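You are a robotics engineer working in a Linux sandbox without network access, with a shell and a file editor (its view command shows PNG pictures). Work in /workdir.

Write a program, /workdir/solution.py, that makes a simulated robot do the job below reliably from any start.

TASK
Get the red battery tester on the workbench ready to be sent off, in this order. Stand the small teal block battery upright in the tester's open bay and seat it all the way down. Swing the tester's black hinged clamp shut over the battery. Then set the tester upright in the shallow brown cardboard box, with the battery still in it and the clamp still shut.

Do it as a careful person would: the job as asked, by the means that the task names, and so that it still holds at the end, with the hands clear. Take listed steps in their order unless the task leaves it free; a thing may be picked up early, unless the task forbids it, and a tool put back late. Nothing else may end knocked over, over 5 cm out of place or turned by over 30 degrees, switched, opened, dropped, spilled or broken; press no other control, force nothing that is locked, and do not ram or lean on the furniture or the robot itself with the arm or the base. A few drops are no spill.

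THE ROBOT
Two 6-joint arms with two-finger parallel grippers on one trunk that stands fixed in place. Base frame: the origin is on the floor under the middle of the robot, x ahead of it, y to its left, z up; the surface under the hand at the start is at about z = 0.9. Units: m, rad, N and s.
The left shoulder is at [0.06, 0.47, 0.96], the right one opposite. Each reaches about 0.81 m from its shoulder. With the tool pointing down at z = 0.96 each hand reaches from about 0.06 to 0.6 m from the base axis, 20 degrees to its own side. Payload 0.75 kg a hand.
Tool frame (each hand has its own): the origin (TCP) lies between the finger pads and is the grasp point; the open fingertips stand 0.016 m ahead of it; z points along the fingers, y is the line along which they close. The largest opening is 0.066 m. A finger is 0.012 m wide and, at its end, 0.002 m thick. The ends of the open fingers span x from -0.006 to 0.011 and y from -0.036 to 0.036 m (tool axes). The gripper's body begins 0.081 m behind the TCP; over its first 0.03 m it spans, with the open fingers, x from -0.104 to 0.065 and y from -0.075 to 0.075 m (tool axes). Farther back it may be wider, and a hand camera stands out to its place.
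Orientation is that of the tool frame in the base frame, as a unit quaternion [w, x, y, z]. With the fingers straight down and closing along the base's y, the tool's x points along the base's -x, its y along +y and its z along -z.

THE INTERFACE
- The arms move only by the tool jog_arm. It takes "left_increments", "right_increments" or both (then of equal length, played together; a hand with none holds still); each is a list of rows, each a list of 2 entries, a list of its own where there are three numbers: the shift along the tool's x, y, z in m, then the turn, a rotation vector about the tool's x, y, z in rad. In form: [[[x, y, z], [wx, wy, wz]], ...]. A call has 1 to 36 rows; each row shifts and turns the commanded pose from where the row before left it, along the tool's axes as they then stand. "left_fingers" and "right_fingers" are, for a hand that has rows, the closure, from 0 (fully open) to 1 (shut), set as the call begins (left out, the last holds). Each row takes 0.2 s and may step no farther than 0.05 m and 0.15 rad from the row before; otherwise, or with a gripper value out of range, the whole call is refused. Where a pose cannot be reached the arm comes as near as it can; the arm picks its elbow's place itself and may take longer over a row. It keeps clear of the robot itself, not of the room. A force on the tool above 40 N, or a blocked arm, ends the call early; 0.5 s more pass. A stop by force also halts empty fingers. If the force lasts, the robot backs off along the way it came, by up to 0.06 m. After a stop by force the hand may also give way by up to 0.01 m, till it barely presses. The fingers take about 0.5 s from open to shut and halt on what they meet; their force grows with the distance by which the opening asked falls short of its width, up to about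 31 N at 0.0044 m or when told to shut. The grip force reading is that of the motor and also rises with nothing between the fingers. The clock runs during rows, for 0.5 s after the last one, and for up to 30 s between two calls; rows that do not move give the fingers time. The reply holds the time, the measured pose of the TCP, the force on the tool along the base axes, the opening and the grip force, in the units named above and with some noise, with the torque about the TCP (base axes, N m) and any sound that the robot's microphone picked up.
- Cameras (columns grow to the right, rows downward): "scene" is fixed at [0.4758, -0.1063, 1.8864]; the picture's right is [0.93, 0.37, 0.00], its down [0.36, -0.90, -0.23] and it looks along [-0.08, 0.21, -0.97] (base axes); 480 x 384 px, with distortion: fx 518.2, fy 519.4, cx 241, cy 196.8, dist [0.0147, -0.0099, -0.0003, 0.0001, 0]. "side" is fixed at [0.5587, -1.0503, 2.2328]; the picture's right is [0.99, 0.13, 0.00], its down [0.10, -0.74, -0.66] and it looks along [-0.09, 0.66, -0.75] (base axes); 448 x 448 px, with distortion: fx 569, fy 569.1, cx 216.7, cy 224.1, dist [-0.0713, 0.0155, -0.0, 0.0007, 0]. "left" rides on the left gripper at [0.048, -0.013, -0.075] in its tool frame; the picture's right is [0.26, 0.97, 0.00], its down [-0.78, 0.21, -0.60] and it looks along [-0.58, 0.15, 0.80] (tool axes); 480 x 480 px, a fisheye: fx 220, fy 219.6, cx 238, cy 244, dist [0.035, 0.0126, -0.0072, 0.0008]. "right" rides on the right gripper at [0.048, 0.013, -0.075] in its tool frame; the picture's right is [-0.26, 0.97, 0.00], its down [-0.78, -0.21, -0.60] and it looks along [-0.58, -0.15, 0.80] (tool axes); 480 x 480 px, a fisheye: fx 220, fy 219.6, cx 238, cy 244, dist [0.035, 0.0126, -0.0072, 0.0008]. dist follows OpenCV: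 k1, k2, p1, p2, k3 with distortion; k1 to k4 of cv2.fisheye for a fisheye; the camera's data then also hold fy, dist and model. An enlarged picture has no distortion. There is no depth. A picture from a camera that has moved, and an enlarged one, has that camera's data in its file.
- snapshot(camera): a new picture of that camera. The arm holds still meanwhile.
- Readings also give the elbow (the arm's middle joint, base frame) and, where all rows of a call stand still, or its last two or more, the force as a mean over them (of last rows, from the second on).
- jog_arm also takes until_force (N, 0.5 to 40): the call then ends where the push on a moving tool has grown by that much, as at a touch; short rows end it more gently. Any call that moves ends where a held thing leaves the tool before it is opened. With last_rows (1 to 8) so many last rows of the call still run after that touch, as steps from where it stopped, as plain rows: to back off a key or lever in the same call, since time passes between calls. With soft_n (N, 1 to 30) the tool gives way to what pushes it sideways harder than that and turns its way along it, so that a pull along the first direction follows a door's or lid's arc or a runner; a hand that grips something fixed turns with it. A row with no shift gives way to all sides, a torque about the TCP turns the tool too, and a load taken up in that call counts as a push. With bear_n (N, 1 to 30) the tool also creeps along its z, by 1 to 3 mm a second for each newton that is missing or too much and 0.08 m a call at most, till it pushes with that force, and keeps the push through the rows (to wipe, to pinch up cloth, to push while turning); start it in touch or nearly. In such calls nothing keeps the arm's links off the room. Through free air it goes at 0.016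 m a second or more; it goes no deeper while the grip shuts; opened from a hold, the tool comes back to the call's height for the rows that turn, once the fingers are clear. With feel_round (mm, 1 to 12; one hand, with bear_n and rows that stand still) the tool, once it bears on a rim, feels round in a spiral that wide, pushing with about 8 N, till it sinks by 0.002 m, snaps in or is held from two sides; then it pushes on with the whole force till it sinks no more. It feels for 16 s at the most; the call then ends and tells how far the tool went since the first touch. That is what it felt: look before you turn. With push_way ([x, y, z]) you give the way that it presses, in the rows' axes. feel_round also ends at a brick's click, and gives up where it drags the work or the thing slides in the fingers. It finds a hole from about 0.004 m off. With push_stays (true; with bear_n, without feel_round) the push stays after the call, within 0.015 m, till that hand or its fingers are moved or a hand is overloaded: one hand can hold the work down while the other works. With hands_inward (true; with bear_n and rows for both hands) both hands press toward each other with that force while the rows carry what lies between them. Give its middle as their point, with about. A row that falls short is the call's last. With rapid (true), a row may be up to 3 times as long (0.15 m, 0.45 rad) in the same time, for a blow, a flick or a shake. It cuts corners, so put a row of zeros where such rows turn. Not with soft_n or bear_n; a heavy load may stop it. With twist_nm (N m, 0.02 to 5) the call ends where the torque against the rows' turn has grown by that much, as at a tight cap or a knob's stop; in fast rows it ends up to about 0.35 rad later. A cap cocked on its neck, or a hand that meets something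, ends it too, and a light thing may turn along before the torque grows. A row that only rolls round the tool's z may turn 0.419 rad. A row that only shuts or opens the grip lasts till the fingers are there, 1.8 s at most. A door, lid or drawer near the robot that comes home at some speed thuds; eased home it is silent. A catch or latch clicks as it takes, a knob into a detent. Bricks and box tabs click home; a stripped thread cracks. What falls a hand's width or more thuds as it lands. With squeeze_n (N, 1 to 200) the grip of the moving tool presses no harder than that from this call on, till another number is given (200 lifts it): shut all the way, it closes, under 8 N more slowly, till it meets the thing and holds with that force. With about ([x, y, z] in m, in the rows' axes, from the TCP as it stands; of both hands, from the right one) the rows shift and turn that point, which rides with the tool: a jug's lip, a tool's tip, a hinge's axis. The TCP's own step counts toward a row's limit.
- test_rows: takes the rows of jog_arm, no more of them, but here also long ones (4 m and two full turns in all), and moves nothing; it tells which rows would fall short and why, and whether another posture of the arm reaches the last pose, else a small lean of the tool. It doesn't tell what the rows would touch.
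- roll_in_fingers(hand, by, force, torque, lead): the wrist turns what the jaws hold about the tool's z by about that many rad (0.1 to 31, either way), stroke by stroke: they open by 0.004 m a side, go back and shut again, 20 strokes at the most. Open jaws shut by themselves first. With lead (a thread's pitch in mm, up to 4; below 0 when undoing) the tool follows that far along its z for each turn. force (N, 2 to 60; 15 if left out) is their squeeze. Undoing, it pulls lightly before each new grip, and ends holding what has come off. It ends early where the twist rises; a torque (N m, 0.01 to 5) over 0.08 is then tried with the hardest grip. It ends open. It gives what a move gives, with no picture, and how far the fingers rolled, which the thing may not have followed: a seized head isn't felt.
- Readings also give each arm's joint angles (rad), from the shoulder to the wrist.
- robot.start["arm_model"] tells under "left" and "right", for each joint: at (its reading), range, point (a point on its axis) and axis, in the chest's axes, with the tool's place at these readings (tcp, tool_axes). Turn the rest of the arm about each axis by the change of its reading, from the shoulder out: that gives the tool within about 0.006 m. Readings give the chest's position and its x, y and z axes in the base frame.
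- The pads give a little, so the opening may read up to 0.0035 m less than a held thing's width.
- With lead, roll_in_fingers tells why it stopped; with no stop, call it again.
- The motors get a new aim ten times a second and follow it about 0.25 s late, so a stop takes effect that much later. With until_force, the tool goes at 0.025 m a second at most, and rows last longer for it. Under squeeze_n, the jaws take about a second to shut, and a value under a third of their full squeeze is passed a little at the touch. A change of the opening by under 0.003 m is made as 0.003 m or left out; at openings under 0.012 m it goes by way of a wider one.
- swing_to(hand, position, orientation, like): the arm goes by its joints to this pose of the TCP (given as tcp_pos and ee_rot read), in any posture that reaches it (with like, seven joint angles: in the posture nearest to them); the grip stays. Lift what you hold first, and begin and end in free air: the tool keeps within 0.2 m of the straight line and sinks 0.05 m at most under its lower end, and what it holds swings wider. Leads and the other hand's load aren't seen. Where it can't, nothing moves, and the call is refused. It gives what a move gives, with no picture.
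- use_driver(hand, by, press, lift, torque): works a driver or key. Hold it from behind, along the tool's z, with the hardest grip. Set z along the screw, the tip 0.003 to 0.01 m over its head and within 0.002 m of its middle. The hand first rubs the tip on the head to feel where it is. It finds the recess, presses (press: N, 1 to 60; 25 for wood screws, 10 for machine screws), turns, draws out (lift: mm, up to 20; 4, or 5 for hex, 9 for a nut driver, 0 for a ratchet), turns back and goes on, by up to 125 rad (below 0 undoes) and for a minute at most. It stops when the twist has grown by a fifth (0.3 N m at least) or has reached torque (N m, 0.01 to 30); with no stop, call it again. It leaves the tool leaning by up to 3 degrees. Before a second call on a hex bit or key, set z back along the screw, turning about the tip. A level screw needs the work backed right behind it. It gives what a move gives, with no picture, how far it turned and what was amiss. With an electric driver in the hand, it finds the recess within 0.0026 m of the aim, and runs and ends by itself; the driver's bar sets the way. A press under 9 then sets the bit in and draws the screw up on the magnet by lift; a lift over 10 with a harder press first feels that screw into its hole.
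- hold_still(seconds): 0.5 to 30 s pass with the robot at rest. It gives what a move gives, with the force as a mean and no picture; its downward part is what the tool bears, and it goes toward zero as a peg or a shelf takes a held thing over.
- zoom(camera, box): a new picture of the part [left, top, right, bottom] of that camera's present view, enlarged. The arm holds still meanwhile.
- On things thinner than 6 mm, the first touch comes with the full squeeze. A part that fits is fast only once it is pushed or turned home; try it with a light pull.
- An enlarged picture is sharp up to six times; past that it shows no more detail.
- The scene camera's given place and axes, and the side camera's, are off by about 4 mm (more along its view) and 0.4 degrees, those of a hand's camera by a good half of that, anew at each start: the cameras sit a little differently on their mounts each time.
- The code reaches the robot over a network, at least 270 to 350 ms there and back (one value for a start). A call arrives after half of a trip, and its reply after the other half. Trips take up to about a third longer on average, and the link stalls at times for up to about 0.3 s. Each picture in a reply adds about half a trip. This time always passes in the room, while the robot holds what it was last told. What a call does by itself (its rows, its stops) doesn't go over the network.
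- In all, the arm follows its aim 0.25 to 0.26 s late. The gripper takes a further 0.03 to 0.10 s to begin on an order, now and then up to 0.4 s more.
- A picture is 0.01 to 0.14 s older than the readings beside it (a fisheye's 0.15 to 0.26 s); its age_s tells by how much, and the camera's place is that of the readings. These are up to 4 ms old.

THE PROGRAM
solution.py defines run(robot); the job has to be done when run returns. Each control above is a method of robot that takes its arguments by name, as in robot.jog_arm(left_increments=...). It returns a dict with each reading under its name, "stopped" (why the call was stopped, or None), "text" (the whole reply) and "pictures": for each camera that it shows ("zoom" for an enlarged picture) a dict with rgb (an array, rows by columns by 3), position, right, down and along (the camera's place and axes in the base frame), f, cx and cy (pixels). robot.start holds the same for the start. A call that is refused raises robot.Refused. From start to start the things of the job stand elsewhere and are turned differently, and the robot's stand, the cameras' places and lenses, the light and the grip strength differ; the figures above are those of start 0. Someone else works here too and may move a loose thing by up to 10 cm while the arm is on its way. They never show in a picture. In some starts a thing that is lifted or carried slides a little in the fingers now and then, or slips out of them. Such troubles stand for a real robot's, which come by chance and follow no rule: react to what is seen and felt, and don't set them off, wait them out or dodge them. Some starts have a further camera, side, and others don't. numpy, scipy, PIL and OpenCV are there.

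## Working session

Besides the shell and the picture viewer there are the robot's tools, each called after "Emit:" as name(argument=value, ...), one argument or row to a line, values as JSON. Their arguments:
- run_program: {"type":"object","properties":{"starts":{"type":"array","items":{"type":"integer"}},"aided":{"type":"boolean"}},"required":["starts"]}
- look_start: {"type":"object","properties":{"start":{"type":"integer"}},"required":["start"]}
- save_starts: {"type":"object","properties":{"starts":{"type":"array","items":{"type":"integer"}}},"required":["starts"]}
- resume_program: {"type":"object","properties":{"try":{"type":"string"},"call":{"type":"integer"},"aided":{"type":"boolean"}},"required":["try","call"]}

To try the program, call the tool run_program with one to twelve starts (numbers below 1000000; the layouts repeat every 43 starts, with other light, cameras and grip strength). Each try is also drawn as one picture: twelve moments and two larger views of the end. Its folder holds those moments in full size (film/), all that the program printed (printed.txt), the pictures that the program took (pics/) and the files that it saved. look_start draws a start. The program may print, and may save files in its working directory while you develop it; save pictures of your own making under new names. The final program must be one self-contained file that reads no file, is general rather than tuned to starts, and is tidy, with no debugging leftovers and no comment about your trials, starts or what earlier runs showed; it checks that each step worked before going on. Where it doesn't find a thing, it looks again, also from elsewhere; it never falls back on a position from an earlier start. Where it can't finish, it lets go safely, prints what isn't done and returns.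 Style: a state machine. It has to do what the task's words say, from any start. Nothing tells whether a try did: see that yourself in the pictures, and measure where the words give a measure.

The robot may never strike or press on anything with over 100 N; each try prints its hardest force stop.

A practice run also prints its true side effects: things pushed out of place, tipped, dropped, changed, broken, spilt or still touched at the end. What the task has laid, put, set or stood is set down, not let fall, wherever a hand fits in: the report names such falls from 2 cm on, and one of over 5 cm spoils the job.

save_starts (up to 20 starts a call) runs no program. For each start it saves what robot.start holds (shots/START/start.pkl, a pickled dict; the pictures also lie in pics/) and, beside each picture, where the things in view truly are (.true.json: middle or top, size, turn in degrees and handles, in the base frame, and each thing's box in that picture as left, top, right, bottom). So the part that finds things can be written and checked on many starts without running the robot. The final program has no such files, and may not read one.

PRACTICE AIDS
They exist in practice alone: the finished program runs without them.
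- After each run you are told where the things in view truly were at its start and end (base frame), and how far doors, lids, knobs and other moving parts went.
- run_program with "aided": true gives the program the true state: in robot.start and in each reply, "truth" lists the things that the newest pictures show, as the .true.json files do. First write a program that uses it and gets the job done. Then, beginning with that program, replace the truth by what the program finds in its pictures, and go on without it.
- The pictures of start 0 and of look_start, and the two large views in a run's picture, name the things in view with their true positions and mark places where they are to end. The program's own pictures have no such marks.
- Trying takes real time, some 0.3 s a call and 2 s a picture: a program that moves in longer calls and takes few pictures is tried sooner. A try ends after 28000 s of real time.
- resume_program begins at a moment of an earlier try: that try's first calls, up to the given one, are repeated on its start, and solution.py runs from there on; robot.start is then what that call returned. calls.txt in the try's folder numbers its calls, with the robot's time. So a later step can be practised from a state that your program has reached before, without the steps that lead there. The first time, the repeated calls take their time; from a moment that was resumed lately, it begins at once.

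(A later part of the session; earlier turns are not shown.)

```bash
cd /workdir && wc -l src/*.py dev/*.py && cat mk.sh && cat src/a_geom.py
```

```text
   171 src/a_geom.py
   543 src/b_pic.py
   252 src/c_arm.py
   398 src/d_plan.py
   509 src/e_job.py
    14 dev/a6.py
    56 dev/base.py
    33 dev/cal1.py
    26 dev/cal2.py
    47 dev/cal3.py
    29 dev/cal4.py
    13 dev/cal5.py
    18 dev/carry.py
    40 dev/common.py
    80 dev/dbg.py
    21 dev/e1.py
    15 dev/e2.py
    37 dev/e3.py
    25 dev/e4.py
    22 dev/e5.py
    14 dev/e6.py
     8 dev/ed.py
    90 dev/fit.py
    40 dev/p1.py
    12 dev/p2.py
     5 dev/sight.py
    10 dev/sum.py
    18 dev/t1.py
     6 dev/t10.py
    13 dev/t11.py
    19 dev/t2.py
    27 dev/t3.py
    18 dev/t4.py
    23 dev/t5.py
    14 dev/t6.py
    14 dev/t7.py
    12 dev/t8.py
    28 dev/t9.py
    25 dev/tri.py
    12 dev/v10.py
     9 dev/v11.py
    17 dev/v12.py
    13 dev/v13.py
     9 dev/v14.py
     9 dev/v15.py
    14 dev/v16.py
     8 dev/v17.py
    11 dev/v18.py
    16 dev/v2.py
    17 dev/v3.py
    12 dev/v4.py
     7 dev/v5.py
     7 dev/v6.py
     8 dev/v7.py
    18 dev/v8.py
     9 dev/v9.py
  2941 total
#!/bin/sh
cd /workdir
if [ "$1" = final ]; then cat src/[a-e]_*.py > solution.py; else cat src/[a-e]_*.py dev/dbg.py > solution.py; fi
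python3 -m py_compile solution.py && echo built
import contextlib
import enum
import functools
import itertools

import cv2
import numpy as np
from scipy.ndimage import map_coordinates
from scipy.optimize import least_squares
from scipy.spatial.transform import Rotation

MM = 1e-3
DEG = np.pi / 180
EYE = np.eye(3)
UP = EYE[2]
HERE = np.eye(4)
BENCH = 0.9


# ---------------------------------------------------------------- geometry

def rot(vector):
    return Rotation.from_rotvec(vector).as_matrix()


def rot_vector(matrix):
    return Rotation.from_matrix(matrix).as_rotvec()


def rot_about(axis, angle):
    return rot(np.multiply.outer(angle, EYE[axis]))


def rot_z(angle):
    return rot_about(2, angle)


def pose(matrix=EYE, point=(0, 0, 0)):
    out = np.tile(HERE, np.shape(matrix)[:-2] + (1, 1))
    out[..., :3, :3], out[..., :3, 3] = matrix, point
    return out


def flat_pose(x, y, yaw, z=BENCH):
    return pose(rot_z(yaw), (x, y, z))


def inverse(T):
    return pose(T[:3, :3].T, -T[:3, :3].T @ T[:3, 3])


def apply(T, points):
    return np.asarray(points, float) @ T[:3, :3].T + T[:3, 3]


def shifted(T, vector):
    return pose(T[..., :3, :3], T[..., :3, 3] + vector)


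def yaw_of(T):
    return np.arctan2(T[..., 1, 0], T[..., 0, 0])


def lean_of(T):
    return np.arccos(np.clip(T[2, 2], -1, 1))


def wrap(angle, period=2 * np.pi):
    return (angle + period / 2) % period - period / 2


def unit(vectors):
    return vectors / (np.linalg.norm(vectors, axis=-1, keepdims=True) + 1e-12)


def dot(a, b):
    return (a * b).sum(-1)


def gap_between(A, B):
    """Distance and angle between two poses."""
    return np.linalg.norm(A[:3, 3] - B[:3, 3]), np.linalg.norm(rot_vector(A[:3, :3].T @ B[:3, :3]))


def block(x0, x1, y0, y1, z0, z1):
    """A cuboid, given in millimetres, as its lowest and highest corner."""
    return np.array([[x0, y0, z0], [x1, y1, z1]]) * MM


def corners(cuboid):
    return np.array(list(itertools.product(*cuboid.T)))


def grown(cuboid, margin):
    return cuboid + np.array([[-margin], [margin]])


def tool_axes(heading, tilt):
    """Fingers down, leaning by tilt towards heading; the hand camera looks that way too."""
    return rot_z(heading) @ rot([0, -tilt, 0]) @ np.diag([-1.0, 1.0, -1.0])


# ---------------------------------------------------------------- shapes
# Tester frame: origin under the middle of the case, y towards the clamp's post.
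# Battery frame: origin under its foot. In both, the plus mark lies towards x.
# A solid is a pose together with a cuboid.

CASE = block(-60, 60, -50, 50, 0, 30)
COLLAR = block(13.8, 54.2, 8.9, 41.1, 30, 43.5)
BAY = block(18, 50, 13, 37, 30, 43.5)
POST = block(22, 46, 43.1, 50, 28, 78.8)
DISPLAY = block(-51.8, 3.6, 8.9, 35.3, 30, 30.6)
BUTTON = block(24, 44, -32, -12, 34.5, 40.5)
LAMPS = [block(-45.4, -34.6, -27.6, -16.8, 30, 30), block(-23.4, -12.6, -27.6, -16.8, 30, 30)]
SEAT = np.array([34, 25, 30]) * MM
HINGE = np.array([34, 53, 85]) * MM
CLAMP_OPEN = 115 * DEG
CLAMP_PLATE = block(-15.5, 15.5, -41, -1.5, -3.5, -0.4)
CLAMP_TAB = block(-9, 9, -62, -38, -5.5, 3)
CLAMP_CONTACTS = block(-13, 13, -36, -20, -4, -3.5)
BATTERY = block(-12.8, 12.8, -8.1, 8.1, 0, 44.5)
PLUS_LABEL = block(4, 10.5, -8.7, 8.7, 37, 43.5)
TERMINALS = [block(3.2, 9.4, -3.1, 3.1, 44.5, 49.3), block(-10.3, -2.1, -4.1, 4.1, 44.5, 49.3)]
BATTERY_RESTS = [HERE, pose(rot([np.pi / 2, 0, 0]), (0, BATTERY[1, 2] / 2, BATTERY[1, 1])),
                 pose(rot([0, np.pi / 2, 0]), (-BATTERY[1, 2] / 2, 0, BATTERY[1, 0]))]
BOX = block(-210, 210, -140, 140, 0, 60)
BOX_WALL, BOX_FLOOR = 3 * MM, 4 * MM
WIDEST = 66 * MM
TIP = np.array([3, 0, 16]) * MM
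FINGER_SECTIONS = np.array([[16, -3, 9, 0, 2], [-9, -10, 16, 1, 12], [-34, -19, 22, 2, 23],
                            [-54, -25, 32, 3, 26], [-75, -19, 22, 4, 26]]) * MM


def levelled(T, height):
    """The battery's pose when it is laid on its lowest face at this height."""
    up = T[2, :3] * (abs(T[2, :3]) == abs(T[2, :3]).max())
    axes = rot(np.cross(T[:3, :3] @ unit(up), UP)) @ T[:3, :3]
    T = pose(axes, apply(T, BATTERY.mean(0)) - axes @ BATTERY.mean(0))
    return shifted(T, (height - apply(T, corners(BATTERY))[:, 2].min()) * UP)


def clamp_frame(angle):
    return pose(rot([-angle, 0, 0]), HINGE)


def clamp_solids(angle, T=HERE):
    return [(T @ clamp_frame(angle), part) for part in (CLAMP_PLATE, CLAMP_TAB)]


def tester_solids(T, clamp):
    return [(T, part) for part in (CASE, COLLAR, POST, BUTTON)] + clamp_solids(clamp, T)


def walls(outer, inner):
    """The four walls between two cuboids."""
    found = []
    for axis, side in itertools.product((0, 1), (0, 1)):
        found.append(outer.copy())
        found[-1][1 - side, axis] = inner[side, axis]
    return found


def box_solids(T):
    return [(T, wall) for wall in walls(BOX, grown(BOX, -BOX_WALL))]


def finger_slices(opening):
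    """The corners of the fingers' cross-sections in the tool frame: finger, section, corner."""
    return np.array([[[[x, side * (opening / 2 + y), z] for x in (x0, x1) for y in (y0, y1)]
                      for z, x0, x1, y0, y1 in FINGER_SECTIONS] for side in (-1, 1)])
```

```bash
cd /workdir && cat src/e_job.py | head -520
```

```text
# ---------------------------------------------------------------- the job

LIGHT_GRIP, FULL_GRIP = 4, 200


class State(enum.Enum):
    CLEAR_RIGHT_ARM = enum.auto()
    SURVEY = enum.auto()
    INSPECT = enum.auto()
    DECIDE = enum.auto()
    SHIFT = enum.auto()
    OPEN_CLAMP = enum.auto()
    TAKE_BATTERY = enum.auto()
    SEAT_BATTERY = enum.auto()
    SHUT_CLAMP = enum.auto()
    TAKE_TESTER = enum.auto()
    BOX_TESTER = enum.auto()
    LET_GO = enum.auto()
    WITHDRAW = enum.auto()
    END = enum.auto()


class Load:
    """The thing in the fingers: how it was gripped, where it stood and its pose between the pads."""

    def __init__(self, name, way, origin, tool):
        self.name, self.way, self.origin, self.tries = name, way, origin, 0
        held, planned = inverse(tool) @ origin, inverse(way.poses[-1])
        self.held = pose(rot(np.cross(held[:3, :3] @ planned[1, :3], EYE[1]))) @ held
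        self.held[1, 3] = planned[1, 3]
        self.first_axes = self.held[:3, :3]

    @property
    def stance(self):
        """Its pose between the pads once it stands; a tester that hangs askew turns back as it is set down."""
        if self.name == "battery":
            return self.held
        return pose(self.first_axes, TIP - self.first_axes @ apply(inverse(self.held), TIP))


class Job:
    """The state machine. Each state is the method of its name and returns the next state."""

    MOST_TROUBLES = 12
    MOST_SHIFTS = 8

    def __init__(self, robot):
        self.robot, self.hand, self.scene = robot, Hand(robot), Scene()
        self.planner = Planner(self.hand, self.scene)
        self.previous = self.load = self.plan = self.boxed = None
        self.troubles, self.shifts = [], 0

    def run(self):
        state = State.CLEAR_RIGHT_ARM
        while state is not State.END:
            try:
                self.previous, state = state, getattr(self, state.name.lower())()
            except (Trouble, self.robot.Refused) as trouble:
                self.troubles.append(str(trouble))
                print(f"{state.name}: {trouble}")
                hopeless = state is State.WITHDRAW or len(self.troubles) > self.MOST_TROUBLES + 4
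                state = State.END if hopeless else State.LET_GO
        print("Not done: " + "; ".join(self.left_to_do()) if self.left_to_do() else "Done.")

    def left_to_do(self):
        steps = (("seating the battery in the bay", self.scene.loaded), ("shutting the clamp", self.scene.shut),
                 ("setting the tester in the box", self.boxed))
        return [step for step, done in steps if not done]

    # ------------------------------------------------------------ states

    def clear_right_arm(self):
        """The left hand does the work, so the right one waits in front of its own shoulder."""
        spot = self.hand.reach.shoulder * [1, -1, 1] + [0.23, 0, 0.21]
        if np.linalg.norm(spot - self.robot.start["right_tcp_pos"]) > 0.08:
            self.robot.swing_to(hand="right", position=spot.tolist(), orientation=[0, 0, 1, 0],
                                like=list(self.robot.start["right_joint angles"]))
        return State.SURVEY

    def survey(self):
        """Finds the tester, the box, the battery and whatever else stands about."""
        hand, scene = self.hand, self.scene
        self.travel(self.lookout(len(self.troubles)), WIDEST)
        fixed = [self.snapshot(camera) for camera in ("scene", "side") if camera in self.robot.start["pictures"]]
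        wide = [hand.look()]
        fits = [search_tester(picture, scene.clamp, scene.loaded) for picture in fixed + wide]
        fit = max(filter(None, fits), key=lambda found: found.share * min(found.count, 120), default=None)
        if fit is None or fit.share < 0.4:
            raise Trouble("the tester was not found")
        scene.tester, scene.battery = self.upright(fit.pose), None
        self.face_tester()
        fit = self.inspect_here()
        if fits[0] is not None and fits[0].share > 0.7 and gap_between(fits[0].pose, scene.tester)[0] < 0.03:
            self.note_tester(fit, fits[0].pose)
        wide = [hand.update_place(wide[0]), hand.look()]
        self.face(self.planner.box_views, self.planner.facing(search_box(fixed[:1] + wide)[0][:3, 3]))
        wide.append(hand.look())
        scene.box, score = search_box(fixed[:1] + wide)
        if score < 0.25:
            raise Trouble("the box was not found")
        scene.tester = self.upright(scene.tester)
        if not scene.loaded:
            self.find_battery(battery_spots(fixed[:1] + wide))
            wide.append(hand.look())
        self.find_others(fixed[:1] + wide)
        self.note_boxed()
        return State.DECIDE

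    def inspect(self):
        """Looks at the tester to check that the last step has had its effect."""
        scene = self.scene
        self.face_tester()
        self.inspect_here()
        self.note_boxed()
        if not scene.loaded and scene.battery is None:
            raise Trouble("the battery is not seated in the bay")
        if self.previous is State.OPEN_CLAMP and scene.barred:
            raise Trouble("the clamp has not opened")
        if self.previous is State.SHUT_CLAMP and not scene.shut:
            raise Trouble("the clamp has not shut")
        if self.previous is State.BOX_TESTER and not self.boxed:
            raise Trouble("the tester is not in the box")
        return State.DECIDE

    def decide(self):
        """Chooses the next step, and first turns or shifts a thing that stands awkwardly for the arm."""
        scene, planner = self.scene, self.planner
        if not self.left_to_do():
            return State.WITHDRAW
        grips = planner.shut_grips if scene.shut else planner.open_grips
        if self.plan_shift("tester", grips, planner.tester_steps()):
            return State.SHIFT
        if scene.barred:
            return State.OPEN_CLAMP
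        if scene.loaded:
            return State.TAKE_TESTER if scene.shut else State.SHUT_CLAMP
        if lean_of(scene.battery) > 45 * DEG:
            lying = levelled(pose(scene.battery[:3, :3]), 0.0)
            if self.plan_shift("battery", planner.battery_grips, planner.raising_steps(), lying):
                return State.SHIFT
        if self.plan_shift("battery", planner.battery_grips, planner.battery_steps()):
            return State.SHIFT
        return State.TAKE_BATTERY

    def shift(self):
        name, grip, place = self.plan
        self.shifts += 1
        self.take(name, grip)
        self.put(place)
        if name == "tester":
            return State.INSPECT
        self.find_battery([place[:2, 3]])
        return State.DECIDE

    def open_clamp(self):
        """Opens a clamp that has been knocked shut over the empty bay."""
        hand, scene = self.hand, self.scene
        way = self.choose(clamp_pulls(scene.clamp), scene.tester, scene.solids("tester"))
        self.reach_round("tester", way)
        hand.squeeze(LIGHT_GRIP)
        hand.move(*(scene.tester @ way.poses[3:-1]), step=6 * MM)
        scene.clamp = CLAMP_OPEN
        self.release(way.opening)
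        return State.INSPECT

    def take_battery(self):
        self.plan = self.choose(self.planner.insertions, self.scene.tester, self.scene.solids("tester", "battery"),
                                self.planner.taking_costs())
        self.take("battery", self.plan.take)
        return State.SEAT_BATTERY

    def seat_battery(self):
        """Steers the battery over the bay by what the hand's camera shows of both, and lowers it home."""
        hand, scene, load = self.hand, self.scene, self.load

        def way():
            return insertion_way(inverse(load.held), load.way.width)

        def steer(height, within):
            for _ in range(4):
                target = shifted(scene.tester @ way().poses[2], height * UP)
                if hand.is_at(target, within, 5 * MM):
                    return True
                hand.settle(target, within, 3, 5 * MM)
                self.see_both(0.015)
            return hand.is_at(shifted(scene.tester @ way().poses[2], height * UP), 2 * within, 7 * MM)

        self.travel(scene.tester @ way().poses[0])
        self.see_both(0.03)
        for _ in range(3):
            if steer(30 * MM, 3 * MM) and steer(20 * MM, 1.5 * MM):
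                if self.lower(scene.tester @ way().poses[2]) < 7 * MM:
                    self.release(way().opening)
                    scene.battery, scene.loaded = None, True
                    return State.INSPECT
                hand.move(shifted(hand.pose, 0.016 * UP), step=0.01)
                self.see_both(0.015)
        raise Trouble("the battery does not go down into the bay")

    def shut_clamp(self):
        hand, scene = self.hand, self.scene
        way = self.choose(self.planner.pushes, scene.tester, scene.solids("tester"))
        self.travel(scene.tester @ way.poses[0], way.opening)
        self.see_tester(0.03)
        hand.settle(scene.tester @ way.poses[1], 2.5 * MM)
        for part in (way.poses[2:4], way.poses[4:6], way.poses[6:-1]):
            hand.move(*(scene.tester @ part), step=5 * MM)
        hand.move(shifted(scene.tester @ way.poses[-1], 0.015 * UP))
        scene.clamp = 0.0
        return State.INSPECT

    def take_tester(self):
        self.take("tester", self.choose(self.planner.shut_grips, self.scene.tester, self.scene.solids("tester"),
                                        self.planner.boxing_costs()))
        return State.BOX_TESTER

    def box_tester(self):
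        """Carries the tester over the box, makes sure that the box is still there and sets it down."""
        for _ in range(4):
            place, cost = self.planner.resting_place(self.load.way)
            if cost >= HOPELESS:
                raise Trouble("no place in the box is within reach")
            self.travel(shifted(place, CARRY * UP) @ inverse(self.load.stance))
            if not self.box_has_moved():
                self.see_load()
                self.put(place)
                return State.INSPECT
        raise Trouble("the box is not seen at rest")

    def let_go(self):
        """After trouble: sets down what is still held, right there if there is room or else where it came from."""
        hand, scene, load = self.hand, self.scene, self.load
        if load is not None and self.holding():
            load.tries += 1
            below = self.upright(hand.pose @ load.stance)
            room = clearance(below, skin_of(scene.shape(load.name)), scene.solids(load.name))[0]
            if load.tries < 3 and (load.name == "battery" or room < 6 * MM or not on_bench(*below[:2, 3])):
                hand.move(shifted(hand.pose, 0.015 * UP), step=0.01)
                self.put(load.origin)
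            elif load.tries < 4:
                self.lower(below @ inverse(load.stance))
        if self.load is not None or hand.opening < 0.03:
            self.release(load.way.opening if load else 0.04)
        else:
            self.draw_back()
        return State.SURVEY if len(self.troubles) < self.MOST_TROUBLES else State.WITHDRAW

    def withdraw(self):
        self.travel(self.lookout(0))
        return State.END

    # ------------------------------------------------------------ choosing

    def choose(self, ways, frame, solids, extra=0.0):
        way, cost = self.planner.best(ways, frame, solids, extra + self.whim(ways))
        if cost >= HOPELESS:
            raise Trouble("no way to do the step from here")
        return way

    def whim(self, ways):
        """Small costs that change with each trouble, so that a step is not tried the same way again."""
        count = len(self.troubles)
        return np.random.default_rng(count).random(len(ways)) * min(count, 3)

    def plan_shift(self, name, grips, steps, rest=HERE):
        cost = self.planner.outlook(name, steps, getattr(self.scene, name))
        found = self.shifts < self.MOST_SHIFTS and cost > 6 and self.planner.shift(name, grips, steps, rest, cost - 3)
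        if found:
            self.plan = (name, *found)
        return bool(found)

    def lookout(self, turn):
        """One of a few poses high over the bench's front edge."""
        bearing = (-0.85, -0.6, -1.05)[turn % 3]
        return pose(tool_axes(bearing + 0.5, 0.2), self.hand.reach.shoulder + rot_z(bearing) @ [0.37, 0, 0.22])

    # ------------------------------------------------------------ seeing

    def snapshot(self, camera):
        return Picture(self.robot.snapshot(camera=camera)["pictures"][camera])

    def upright(self, T):
        return flat_pose(*T[:2, 3], yaw_of(T), self.scene.floor_under(T))

    def face(self, ways, frame):
        way = self.planner.best(ways, frame, self.scene.solids(), self.whim(ways))[0]
        self.travel(frame @ way.poses[0], WIDEST)

    def see_tester(self, may_move, picture=None, clamp_known=True):
        """Measures the standing tester with the hand's camera, and the hand's lean by it."""
        scene = self.scene
        picture = picture or self.hand.look(skin_of(scene.shape("tester", scene.tester)))
        state = (scene.clamp if clamp_known else None, scene.loaded)
        fit = refit_tester(picture, scene.tester, *state)
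        if fit.share < 0.6:
            fit = max(filter(None, (fit, search_tester(picture, *state))), key=lambda found: found.share)
        if not clamp_known and fit.count:
            fit = self.see_clamp(fit)
        if fit.share < 0.5 or fit.count < 50 or lean_of(fit.pose) > 10 * DEG:
            raise Trouble("the tester is not seen standing where it was")
        distance, angle = gap_between(self.upright(fit.pose), scene.tester)
        if distance > 0.022 or angle > 6 * DEG:
            self.hand.calibration.begin_stay()
        self.note_tester(fit)
        if distance > may_move or angle > may_move / 0.1:
            raise Trouble("the tester has moved")
        return fit

    def note_tester(self, fit, anchor=None):
        hand = self.hand
        hand.calibration.note(hand.reading, hand.mount @ fit.seen, self.scene.floor_under(fit.pose), anchor)
        hand.update_place(fit.picture)
        self.scene.tester = self.upright(fit.pose)

    def see_clamp(self, fit):
        """Measures the clamp's angle, and the tester better with the clamp's help."""
        scene = self.scene
        for _ in range(2):
            angle, black = clamp_angle(fit.picture, fit.seen)
            rest = 0.0 if angle < 15 * DEG else CLAMP_OPEN if angle > 108 * DEG else angle
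            fit = fit_tester(fit.picture, fit.pose, rest, scene.loaded)
        if black < 0.45:
            raise Trouble("the clamp is not seen well")
        scene.clamp = rest if abs(angle - rest) < 10 * DEG else angle
        return fit

    def face_tester(self):
        self.face(self.planner.shut_views if self.scene.shut else self.planner.open_views, self.scene.tester)

    def inspect_here(self):
        """Measures the clamp's angle and whether the battery stands on the floor of the bay."""
        scene = self.scene
        sweep = [apply(clamp_frame(angle), corners(CLAMP_TAB)) for angle in (0, 1, CLAMP_OPEN)]
        picture = self.hand.look(apply(scene.tester, np.vstack([corners(CASE)] + sweep)))
        fit = self.see_tester(0.06, picture, clamp_known=False)
        points = battery_showing(inverse(fit.seen)[:3, 3], scene.clamp)
        if len(points) > 15:
            teal = picture.sample(picture.teal.astype(float), picture.project(apply(fit.seen, points)))
            scene.loaded = bool(teal.mean() > 0.15)
        if scene.loaded and not scene.shut:
            close = self.hand.look(apply(scene.tester, corners(grown(BATTERY, 12 * MM) + SEAT)))
            scene.loaded = battery_is_seated(close, inverse(close.place) @ scene.tester, scene.clamp)
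        return fit

    def find_others(self, pictures):
        """Finds what else stands about; what crowds the work is also looked at from above."""
        scene = self.scene
        scene.others = []
        known = scene.solids()
        scene.others = find_obstacles(pictures, known)
        work = [T for T in (scene.tester, scene.battery) if T is not None]
        near = [solid for solid in scene.others if clearance(work, np.zeros((1, 3)), [solid], 0.2).min() < 0.13]
        if near:
            T, cuboid = max(near, key=lambda solid: np.prod(solid[1][1]))
            self.face(self.planner.top_views, self.planner.facing(T[:3, 3] + cuboid[1] * UP))
            scene.others = find_obstacles(pictures + [self.hand.look()], known)

    def box_has_moved(self):
        """Looks at the box again, and notes where it is if that is elsewhere."""
        box, score = search_box([self.snapshot("scene"), self.hand.look()])
        distance, angle = gap_between(box, self.scene.box)
        moved = score > 0.2 and (distance > 12 * MM or abs(wrap(angle, np.pi)) > 4 * DEG)
        if moved:
            self.scene.box = box
        return moved

    def note_boxed(self):
        self.boxed = self.scene.in_box(apply(self.scene.tester, corners(CASE)), -3 * MM)

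    def find_battery(self, spots):
        """Looks closely at these places until the battery is found and its plus side told."""
        scene = self.scene
        for spot in list(spots)[:3]:
            scene.battery = flat_pose(*spot, 0)
            frame = self.planner.facing(np.array([*spot, BENCH + 0.02]))
            for turn in (0, 1, -1):
                self.face(self.planner.battery_views, frame @ pose(rot_z(turn)))
                picture = self.hand.look(apply(frame, corners(block(-40, 40, -40, 40, -20, 30))))
                fit = search_battery(picture, spot, scene.floors_near(frame))
                if fit.worth < 0.75:
                    break
                found, lead = marked_way_round(fit)
                scene.battery = self.at_rest(found)
                if lead > 0.4 or turn < 0:
                    return
        scene.battery = None
        raise Trouble("the battery was not found")

    def at_rest(self, T):
        """The pose in which the battery rests flat on what is under it, unless it plainly doesn't."""
        flat = min((levelled(T, BENCH + floor) for floor in self.scene.floors_near(T)),
                   key=lambda rest: gap_between(rest, T)[0])
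        distance, angle = gap_between(flat, T)
        return flat if distance < 0.018 and angle < 16 * DEG else T

    def see_battery(self, may_move):
        """Measures the resting battery with the hand's camera, and the hand's height by it."""
        hand, scene = self.hand, self.scene
        picture = hand.look(apply(scene.battery, corners(grown(BATTERY, 10 * MM))))
        nudges = sorted(itertools.product((0, -12, 12), (0, -12, 12), [0]), key=np.linalg.norm)
        fit = best_fit((fit_battery(picture, shifted(scene.battery, np.array(nudge) * MM)) for nudge in nudges), 0.9)
        if fit.worth < 0.75 or gap_between(fit.pose, scene.battery)[0] > may_move:
            raise Trouble("the battery is not seen where it was")
        scene.battery = self.at_rest(fit.pose)
        hand.calibration.rise += (apply(scene.battery, BATTERY.mean(0)) - apply(fit.pose, BATTERY.mean(0)))[2]

    def see_load(self):
        """Measures how the thing sits in the fingers."""
        hand, scene, load = self.hand, self.scene, self.load
        if not self.holding() or abs(hand.opening - load.way.width) > 5 * MM:
            raise Trouble(f"the {load.name} has slipped out of the fingers")
        guess = hand.pose @ load.held
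        if load.name == "tester":
            picture = hand.look(apply(guess, corners(CASE)))
            fit = best_fit((fit_tester(picture, T, scene.clamp, scene.loaded) for T in slides(guess, hand.pose)), 0.72)
        else:
            picture = hand.look(apply(guess, corners(grown(BATTERY, 5 * MM))))
            fit = fit_held_battery(picture, guess, hand.pose)
        if fit.worth < (0.3 if load.name == "tester" else 0.7):
            raise Trouble(f"the {load.name} does not sit right in the fingers")
        load.held = inverse(hand.pose) @ fit.pose

    def see_both(self, may_move):
        """Measures the held battery and the tester from the same place."""
        self.see_load()
        picture = self.hand.look(apply(self.scene.tester, corners(CASE)))
        picture.cover(apply(inverse(self.hand.mount) @ self.load.held, corners(grown(BATTERY, 2 * MM))))
        self.see_tester(may_move, picture)

    # ------------------------------------------------------------ moving

    def holding(self):
        return self.hand.opening > 8 * MM and self.hand.reply["left_finger_force"] > 8

    def travel(self, goal, opening=None):
        hand, load = self.hand, self.load
        points = gripper_points(round(max(hand.opening, opening or 0), 3))
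        if load is None:
            hand.move(*self.planner.route(goal, points, self.scene.solids() + [BENCH_TOP]), opening=opening)
            return
        points = np.vstack([points, skin_of(self.scene.shape(load.name, load.held))])
        bench = shifted(BENCH_TOP[0], -12 * MM * UP), BENCH_TOP[1]
        for T in self.planner.route(goal, points, self.scene.solids(load.name) + [bench], True):
            if gap_between(hand.pose, T)[0] > 4 * MM:
                hand.move(T, step=0.02)
                hand.settle(shifted(T, max(hand.pose[2, 3] - T[2, 3], 0) * UP), 3 * MM, 2)

    def reach_round(self, name, way):
        """Steers the open fingers by sight through the first three poses of the way."""
        hand, scene = self.hand, self.scene
        see = self.see_tester if name == "tester" else self.see_battery
        self.travel(getattr(scene, name) @ way.poses[0], way.opening)
        for T, may_move in zip(way.poses[1:], (0.03, 0.01)):
            see(may_move)
            arrived = hand.settle(getattr(scene, name) @ T)
        if not arrived:
            raise Trouble(f"the fingers did not get round the {name}")

    def take(self, name, way):
        """Grips the thing and lifts it a little."""
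        hand = self.hand
        self.reach_round(name, way)
        if way.on_collar:
            hand.move(shifted(hand.pose, -4 * MM * UP), step=3 * MM)
        hand.squeeze(FULL_GRIP)
        if name == "tester":
            hand.calibration.begin_stay()
        self.load = Load(name, way, getattr(self.scene, name), hand.pose)
        self.see_load()
        hand.settle(shifted(hand.pose, LIFT * UP), 2 * MM, 3)
        self.see_load()

    def put(self, place):
        """Carries the load over the place, sets it down and lets go."""
        load = self.load
        self.travel(shifted(place, LIFT * UP) @ inverse(load.stance))
        with contextlib.suppress(Trouble):
            self.see_load()
        if self.lower(place @ inverse(load.stance)) > 0.025:
            raise Trouble(f"something is under the {load.name}")
        setattr(self.scene, load.name, place)
        self.release(load.way.opening)

    def lower(self, target):
        """Lowers the hand towards the target in steps until the load bears; gives how far above it that was."""
        hand, stalls = self.hand, 0
        while True:
            before = hand.pose
            height = before[2, 3] - target[2, 3]
            if stalls > (height > 2 * MM) or height < -0.025:
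                return height
            axes = target if height > 8 * MM and not stalls else before
            hand.move(pose(axes[:3, :3], [*target[:2, 3], before[2, 3] - 4 * MM]), step=3 * MM)
            stalls = stalls + 1 if before[2, 3] - hand.pose[2, 3] < MM else 0

    def release(self, opening):
        self.load = None
        self.hand.grip(opening)
        self.draw_back()

    def draw_back(self):
        if clearance(self.hand.pose, gripper_points(WIDEST), self.scene.solids() + [BENCH_TOP])[0] < 0.03:
            self.hand.move(self.planner.retreat(), step=0.01)


def run(robot):
    Job(robot).run()
```

```bash
cd /workdir && cat src/c_arm.py
```

```text
# ---------------------------------------------------------------- the arm

class Trouble(Exception):
    """A step did not work."""


class Reach:
    """Closed-form joint angles of the left arm, elbow up, for telling what it reaches."""

    def __init__(self, start):
        model = start["arm_model"]["left"]
        chest = pose(np.array(start["chest axes"], float).T, start["chest position"])
        self.shoulder, elbow, wrist, tcp = apply(chest, [model["point"][i] for i in (1, 3, 5)] + [model["tcp"]])
        self.upper, self.lower, self.hand = np.linalg.norm([elbow - self.shoulder, wrist - elbow, tcp - wrist], axis=1)
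        used = [0, 1, 3, 4, 5, 6]
        self.limits = np.array(model["range"], float)[used]
        self.limits[3] = np.clip(self.limits[3], -1.6, 1.6)
        self.limits[4, 0] = 0.25
        self.zero = np.zeros(6)
        now = self.joints(chest @ pose(np.array(model["tool_axes"], float).T, model["tcp"]))[0]
        self.zero[1:3] = (np.array(model["at"], float)[used] - now)[1:3]

    def bearing(self, point):
        return np.arctan2(point[..., 1] - self.shoulder[1], point[..., 0] - self.shoulder[0])

    def distance(self, point):
        return np.linalg.norm(point[..., :2] - self.shoulder[:2], axis=-1)

    def joints(self, T):
        """Joint angles for one or many poses, and how much farther the wrist could go from the shoulder."""
        x, y, z, tcp = np.moveaxis(T[..., :3, :], -1, 0)
        wrist = tcp - self.hand * z
        bearing, out, high = self.bearing(wrist), self.distance(wrist), wrist[..., 2] - self.shoulder[2]
        span, a, b = np.hypot(out, high), self.upper, self.lower
        bend = np.arccos(np.clip((span ** 2 - a ** 2 - b ** 2) / (2 * a * b), -1, 1))
        rise = np.arctan2(high, out) + np.arctan2(b * np.sin(bend), a + b * np.cos(bend))
        c, s = np.cos(bearing), np.sin(bearing)
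        forearm = np.stack([c * np.cos(rise - bend), s * np.cos(rise - bend), np.sin(rise - bend)], -1)
        level, axis = np.stack([-s, c, 0 * c], -1), unit(np.cross(forearm, z))
        twist = np.arctan2(dot(np.cross(axis, level), forearm), dot(level, axis))
        pitch = np.arccos(np.clip(dot(forearm, z), -1, 1))
        roll = np.arctan2(-dot(axis, x), dot(axis, y))
        return np.stack([-bearing, -rise, bend, twist, pitch, roll], -1) + self.zero, a + b - span

    def tool(self, angles):
        """The tool's pose at one or many sets of joint angles."""
        swing, drop, bend, twist, pitch, roll = (angles - self.zero).T
        upper = rot_z(-swing) @ rot_about(1, drop)
        lower = upper @ rot_about(1, bend)
        axes = lower @ rot_about(0, -twist) @ rot_about(1, pitch + np.pi / 2) @ rot_z(-roll)
        return pose(axes, self.shoulder + self.upper * upper[..., 0] + self.lower * lower[..., 0]
                    + self.hand * axes[..., 2])

    def stretch(self, angles):
        bend, a, b = np.maximum(angles[..., 2] - self.zero[2], 0), self.upper, self.lower
        return a + b - np.sqrt(a ** 2 + b ** 2 + 2 * a * b * np.cos(bend))

    def path(self, A, B, step, turn):
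        """Poses on a straight line from A to B; the tool rolls the way round that its joint allows."""
        flip = np.diag([-1.0, 1.0, -1.0])
        ends = np.array([np.r_[T[:3, 3], Rotation.from_matrix(T[:3, :3] @ flip).as_euler("ZXY")] for T in (A, B)])
        roll = self.joints(B)[0][5] - self.joints(A)[0][5] + self.bearing(B[:3, 3]) - self.bearing(A[:3, 3])
        change = ends[1] - ends[0]
        change[3] = roll + wrap(change[3] - roll)
        count = int(max(np.linalg.norm(change[:3]) / step, np.linalg.norm(change[3:]) / turn)) + 1
        states = ends[0] + np.outer(np.arange(1, count + 1) / count, change)
        axes = Rotation.from_euler("ZXY", states[:, 3:]).as_matrix() @ flip
        return [pose(matrix, state[:3]) for matrix, state in zip(axes, states)]


class Calibration:
    """Estimates by how much the joints read wrong, from all that the hand's camera has shown of the tester.

    The tester stands level at a known height, and in the same place throughout each of its stays. Two further
    unknowns shift the arm's frame onto that of the scene camera. What is left over at the newest sighting is
    kept as a small lean and rise.
    """

    SPREAD = np.r_[np.array([1.5, 1.5, 2, 3, 4, 4]) * DEG, 8 * MM, 8 * MM]
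    NOISE = np.array([3.5 * MM, 3.5 * MM, 0.6 * DEG, 2 * MM, 0.7 * DEG, 0.7 * DEG])

    def __init__(self, reach):
        self.reach, self.errors = reach, np.zeros(8)
        self.lean, self.rise = EYE, 0.0
        self.stays, self.anchors = [[]], {}

    def modelled(self, angles, errors):
        return shifted(self.reach.tool(angles + errors[:6]), [*errors[6:], 0])

    def true_pose(self, reading):
        T = self.modelled(self.reach.joints(reading)[0], self.errors)
        return pose(self.lean @ T[:3, :3], T[:3, 3] + self.rise * UP)

    def read_angles(self, T):
        """What the joints read at one or many true poses, and how much farther the arm could then stretch."""
        angles, stretch = self.reach.joints(pose(self.lean.T @ T[..., :3, :3],
                                                 T[..., :3, 3] - [*self.errors[6:], self.rise]))
        angles = angles - self.errors[:6]
        return angles, np.where(stretch > 0, self.reach.stretch(angles), stretch)

    def misses(self, errors):
        misses = [errors / self.SPREAD]
        for index, stay in enumerate(self.stays):
            if stay:
                angles, in_hand, floors = map(np.array, zip(*stay))
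                T = self.modelled(angles, errors) @ in_hand
                first = self.anchors.get(index, T[0])
                spots = np.c_[T[:, :2, 3] - first[:2, 3], wrap(yaw_of(T) - yaw_of(first))]
                spots -= spots.mean(0) * (index not in self.anchors)
                misses.append((np.c_[spots, T[:, 2, 3] - floors, T[:, :2, 2]] / self.NOISE).ravel())
        return np.concatenate(misses)

    def begin_stay(self):
        self.stays.append([])

    def note(self, reading, in_hand, floor, anchor=None):
        """Takes in the tester's pose in the tool's frame, and perhaps the pose that the scene camera gives it."""
        angles, stay = self.reach.joints(reading)[0], self.stays[-1]
        if stay and abs(stay[-1][0] - angles).max() < 0.1:
            stay.pop()
        stay.append((angles, in_hand, floor))
        if anchor is not None:
            self.anchors[len(self.stays) - 1] = anchor
        self.errors = least_squares(self.misses, self.errors, x_scale=self.SPREAD, loss="soft_l1", f_scale=1.5).x
        tool = self.modelled(angles, self.errors)
        self.lean = rot(np.cross(tool[:3, :3] @ in_hand[:3, 2], UP))
        self.rise = floor - tool[2, 3] - (self.lean @ tool[:3, :3] @ in_hand[:3, 3])[2]


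class Hand:
    """The left hand. Its poses are true ones: the readings with the errors that its camera has shown."""

    SLACK = np.array([0.004, 0.035, 0.016, 0.003, 0.006, 0.004])

    def __init__(self, robot):
        self.robot, self.reply = robot, robot.start
        self.reach = Reach(robot.start)
        self.calibration = Calibration(self.reach)
        self.aim, self.side = self.reading, np.full(6, 0.5)
        self.lens = Picture(robot.start["pictures"]["left"])
        self.mount = inverse(self.reading) @ self.lens.place

    @property
    def reading(self):
        w, x, y, z = self.reply["left_ee_rot"]
        return pose(Rotation.from_quat([x, y, z, w]).as_matrix(), self.reply["left_tcp_pos"])

    @property
    def pose(self):
        return self.calibration.true_pose(self.reading)

    @property
    def opening(self):
        return self.reply["left_opening"]

    def room(self, T):
        """How much is left before a limit, in metres; a joint counts with 0.15 m for each radian."""
        angles, stretch = self.calibration.read_angles(T)
        spare = np.minimum(angles - self.reach.limits[:, 0], self.reach.limits[:, 1] - angles)
        return np.minimum(stretch, 0.15 * spare.min(-1))

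    def update_place(self, picture):
        """Gives a picture of the hand's camera its place as it is now known."""
        picture.place = self.calibration.true_pose(picture.reading) @ self.mount
        return picture

    def play(self, aims, opening=None, **options):
        """Sends the commanded pose through these poses, given as the motors read them."""
        if opening is not None:
            options["left_fingers"] = float(np.clip(1 - opening / WIDEST, 0, 1))
        rows = []
        for T in aims:
            distance, angle = gap_between(self.aim, T)
            count = int(max(distance / 0.048, angle / 0.145)) + 1
            for part in self.reach.path(self.aim, T, distance / (count - 0.01), 1) if count > 1 else [T]:
                step, self.aim = inverse(self.aim) @ part, part
                rows.append([step[:3, 3].tolist(), rot_vector(step[:3, :3]).tolist()])
        for first in range(0, len(rows), 36):
            self.reply = self.robot.jog_arm(left_increments=rows[first:first + 36], **options)
            if self.reply["stopped"] or "out of reach" in self.reply["text"]:
                reason = self.reply["stopped"] or "out of reach"
                self.regain_aim()
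                raise Trouble(f"the arm stopped short ({reason})")

    def regain_aim(self):
        """A stop leaves the commanded pose unknown; a swing to where the hand already is sets it anew."""
        now, above = self.reply, shifted(self.reading, 6 * MM * UP)
        self.aim, self.side = self.reading, np.full(6, 0.5)
        with contextlib.suppress(self.robot.Refused):
            self.reply = self.robot.swing_to(hand="left", position=above[:3, 3].tolist(),
                                             orientation=list(now["left_ee_rot"]), like=list(now["left_joint angles"]))
            self.aim = above

    def move(self, *targets, step=0.03, opening=None):
        """Goes through the targets in straight lines and eases to a halt.

        Friction makes each joint trail its aim, so the aim jumps across that slack where a joint turns back.
        """
        poses = [self.pose]
        for T in targets:
            poses += self.reach.path(poses[-1], T, step, 0.11)
        if gap_between(*poses[-2:])[0] > 6 * MM:
            last = self.reach.path(*poses[-2:], gap_between(*poses[-2:])[0] / 5.99, 1)
            poses[-1:] = last[2], last[4], last[-1]
        wanted, stretch = self.calibration.read_angles(np.array(poses))
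        if stretch.min() < min(3 * MM, stretch[0] - MM):
            raise Trouble("the pose is out of the arm's reach")
        lead = self.reach.joints(self.aim)[0] - wanted[0] - self.side * self.SLACK
        aims = []
        for before, angles in zip(wanted, wanted[1:]):
            self.side = np.clip(self.side + (angles - before) / 0.004, 0, 1)
            aims.append(self.reach.tool(angles + lead + self.side * self.SLACK))
        self.play(aims, opening)

    def is_at(self, target, within, in_height=None):
        """Whether the hand is at the target; unless told otherwise it may be off twice as far in height."""
        miss = (self.pose - target)[:3, 3] / [within, within, in_height or 2 * within]
        return max(np.hypot(*miss[:2]), abs(miss[2])) < 1 and gap_between(self.pose, target)[1] < 1.2 * DEG + 5 * within

    def settle(self, target, within=1.5 * MM, tries=5, in_height=None):
        for _ in range(tries):
            if self.is_at(target, within, in_height):
                break
            self.move(target, step=0.01)
        return self.is_at(target, 2 * within)

    def grip(self, opening):
        self.play([self.aim] * 4, opening)

    def squeeze(self, force):
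        self.play([self.aim] * 8, 0.0, squeeze_n=force)

    def frame_around(self, points):
        """The part of the fisheye's view that holds these points, kept off its rim where it enlarges badly."""
        at = self.lens.project(apply(inverse(self.pose @ self.mount), points)) - self.lens.centre
        half = np.clip(np.ptp(at, axis=0).max() / 2 + 10, 45, 140)
        box = np.clip((at.min(0) + at.max(0)) / 2, -170, 170) + [[-half], [half]]
        far = abs(box).max(0)
        far *= min(1, 230 / np.linalg.norm(far))
        return (np.clip(box, -far, far) + self.lens.centre).astype(int).ravel().tolist()

    def look(self, points=None):
        """A picture from the hand's camera: the whole view, or enlarged around these points."""
        if points is None:
            data = self.robot.snapshot(camera="left")["pictures"]["left"]
        else:
            data = self.robot.zoom(camera="left", box=self.frame_around(points))["pictures"]["zoom"]
        picture = Picture(data)
        picture.reading = self.reading
        picture.cover_fingers(self.mount, self.opening)
        return self.update_place(picture)
```

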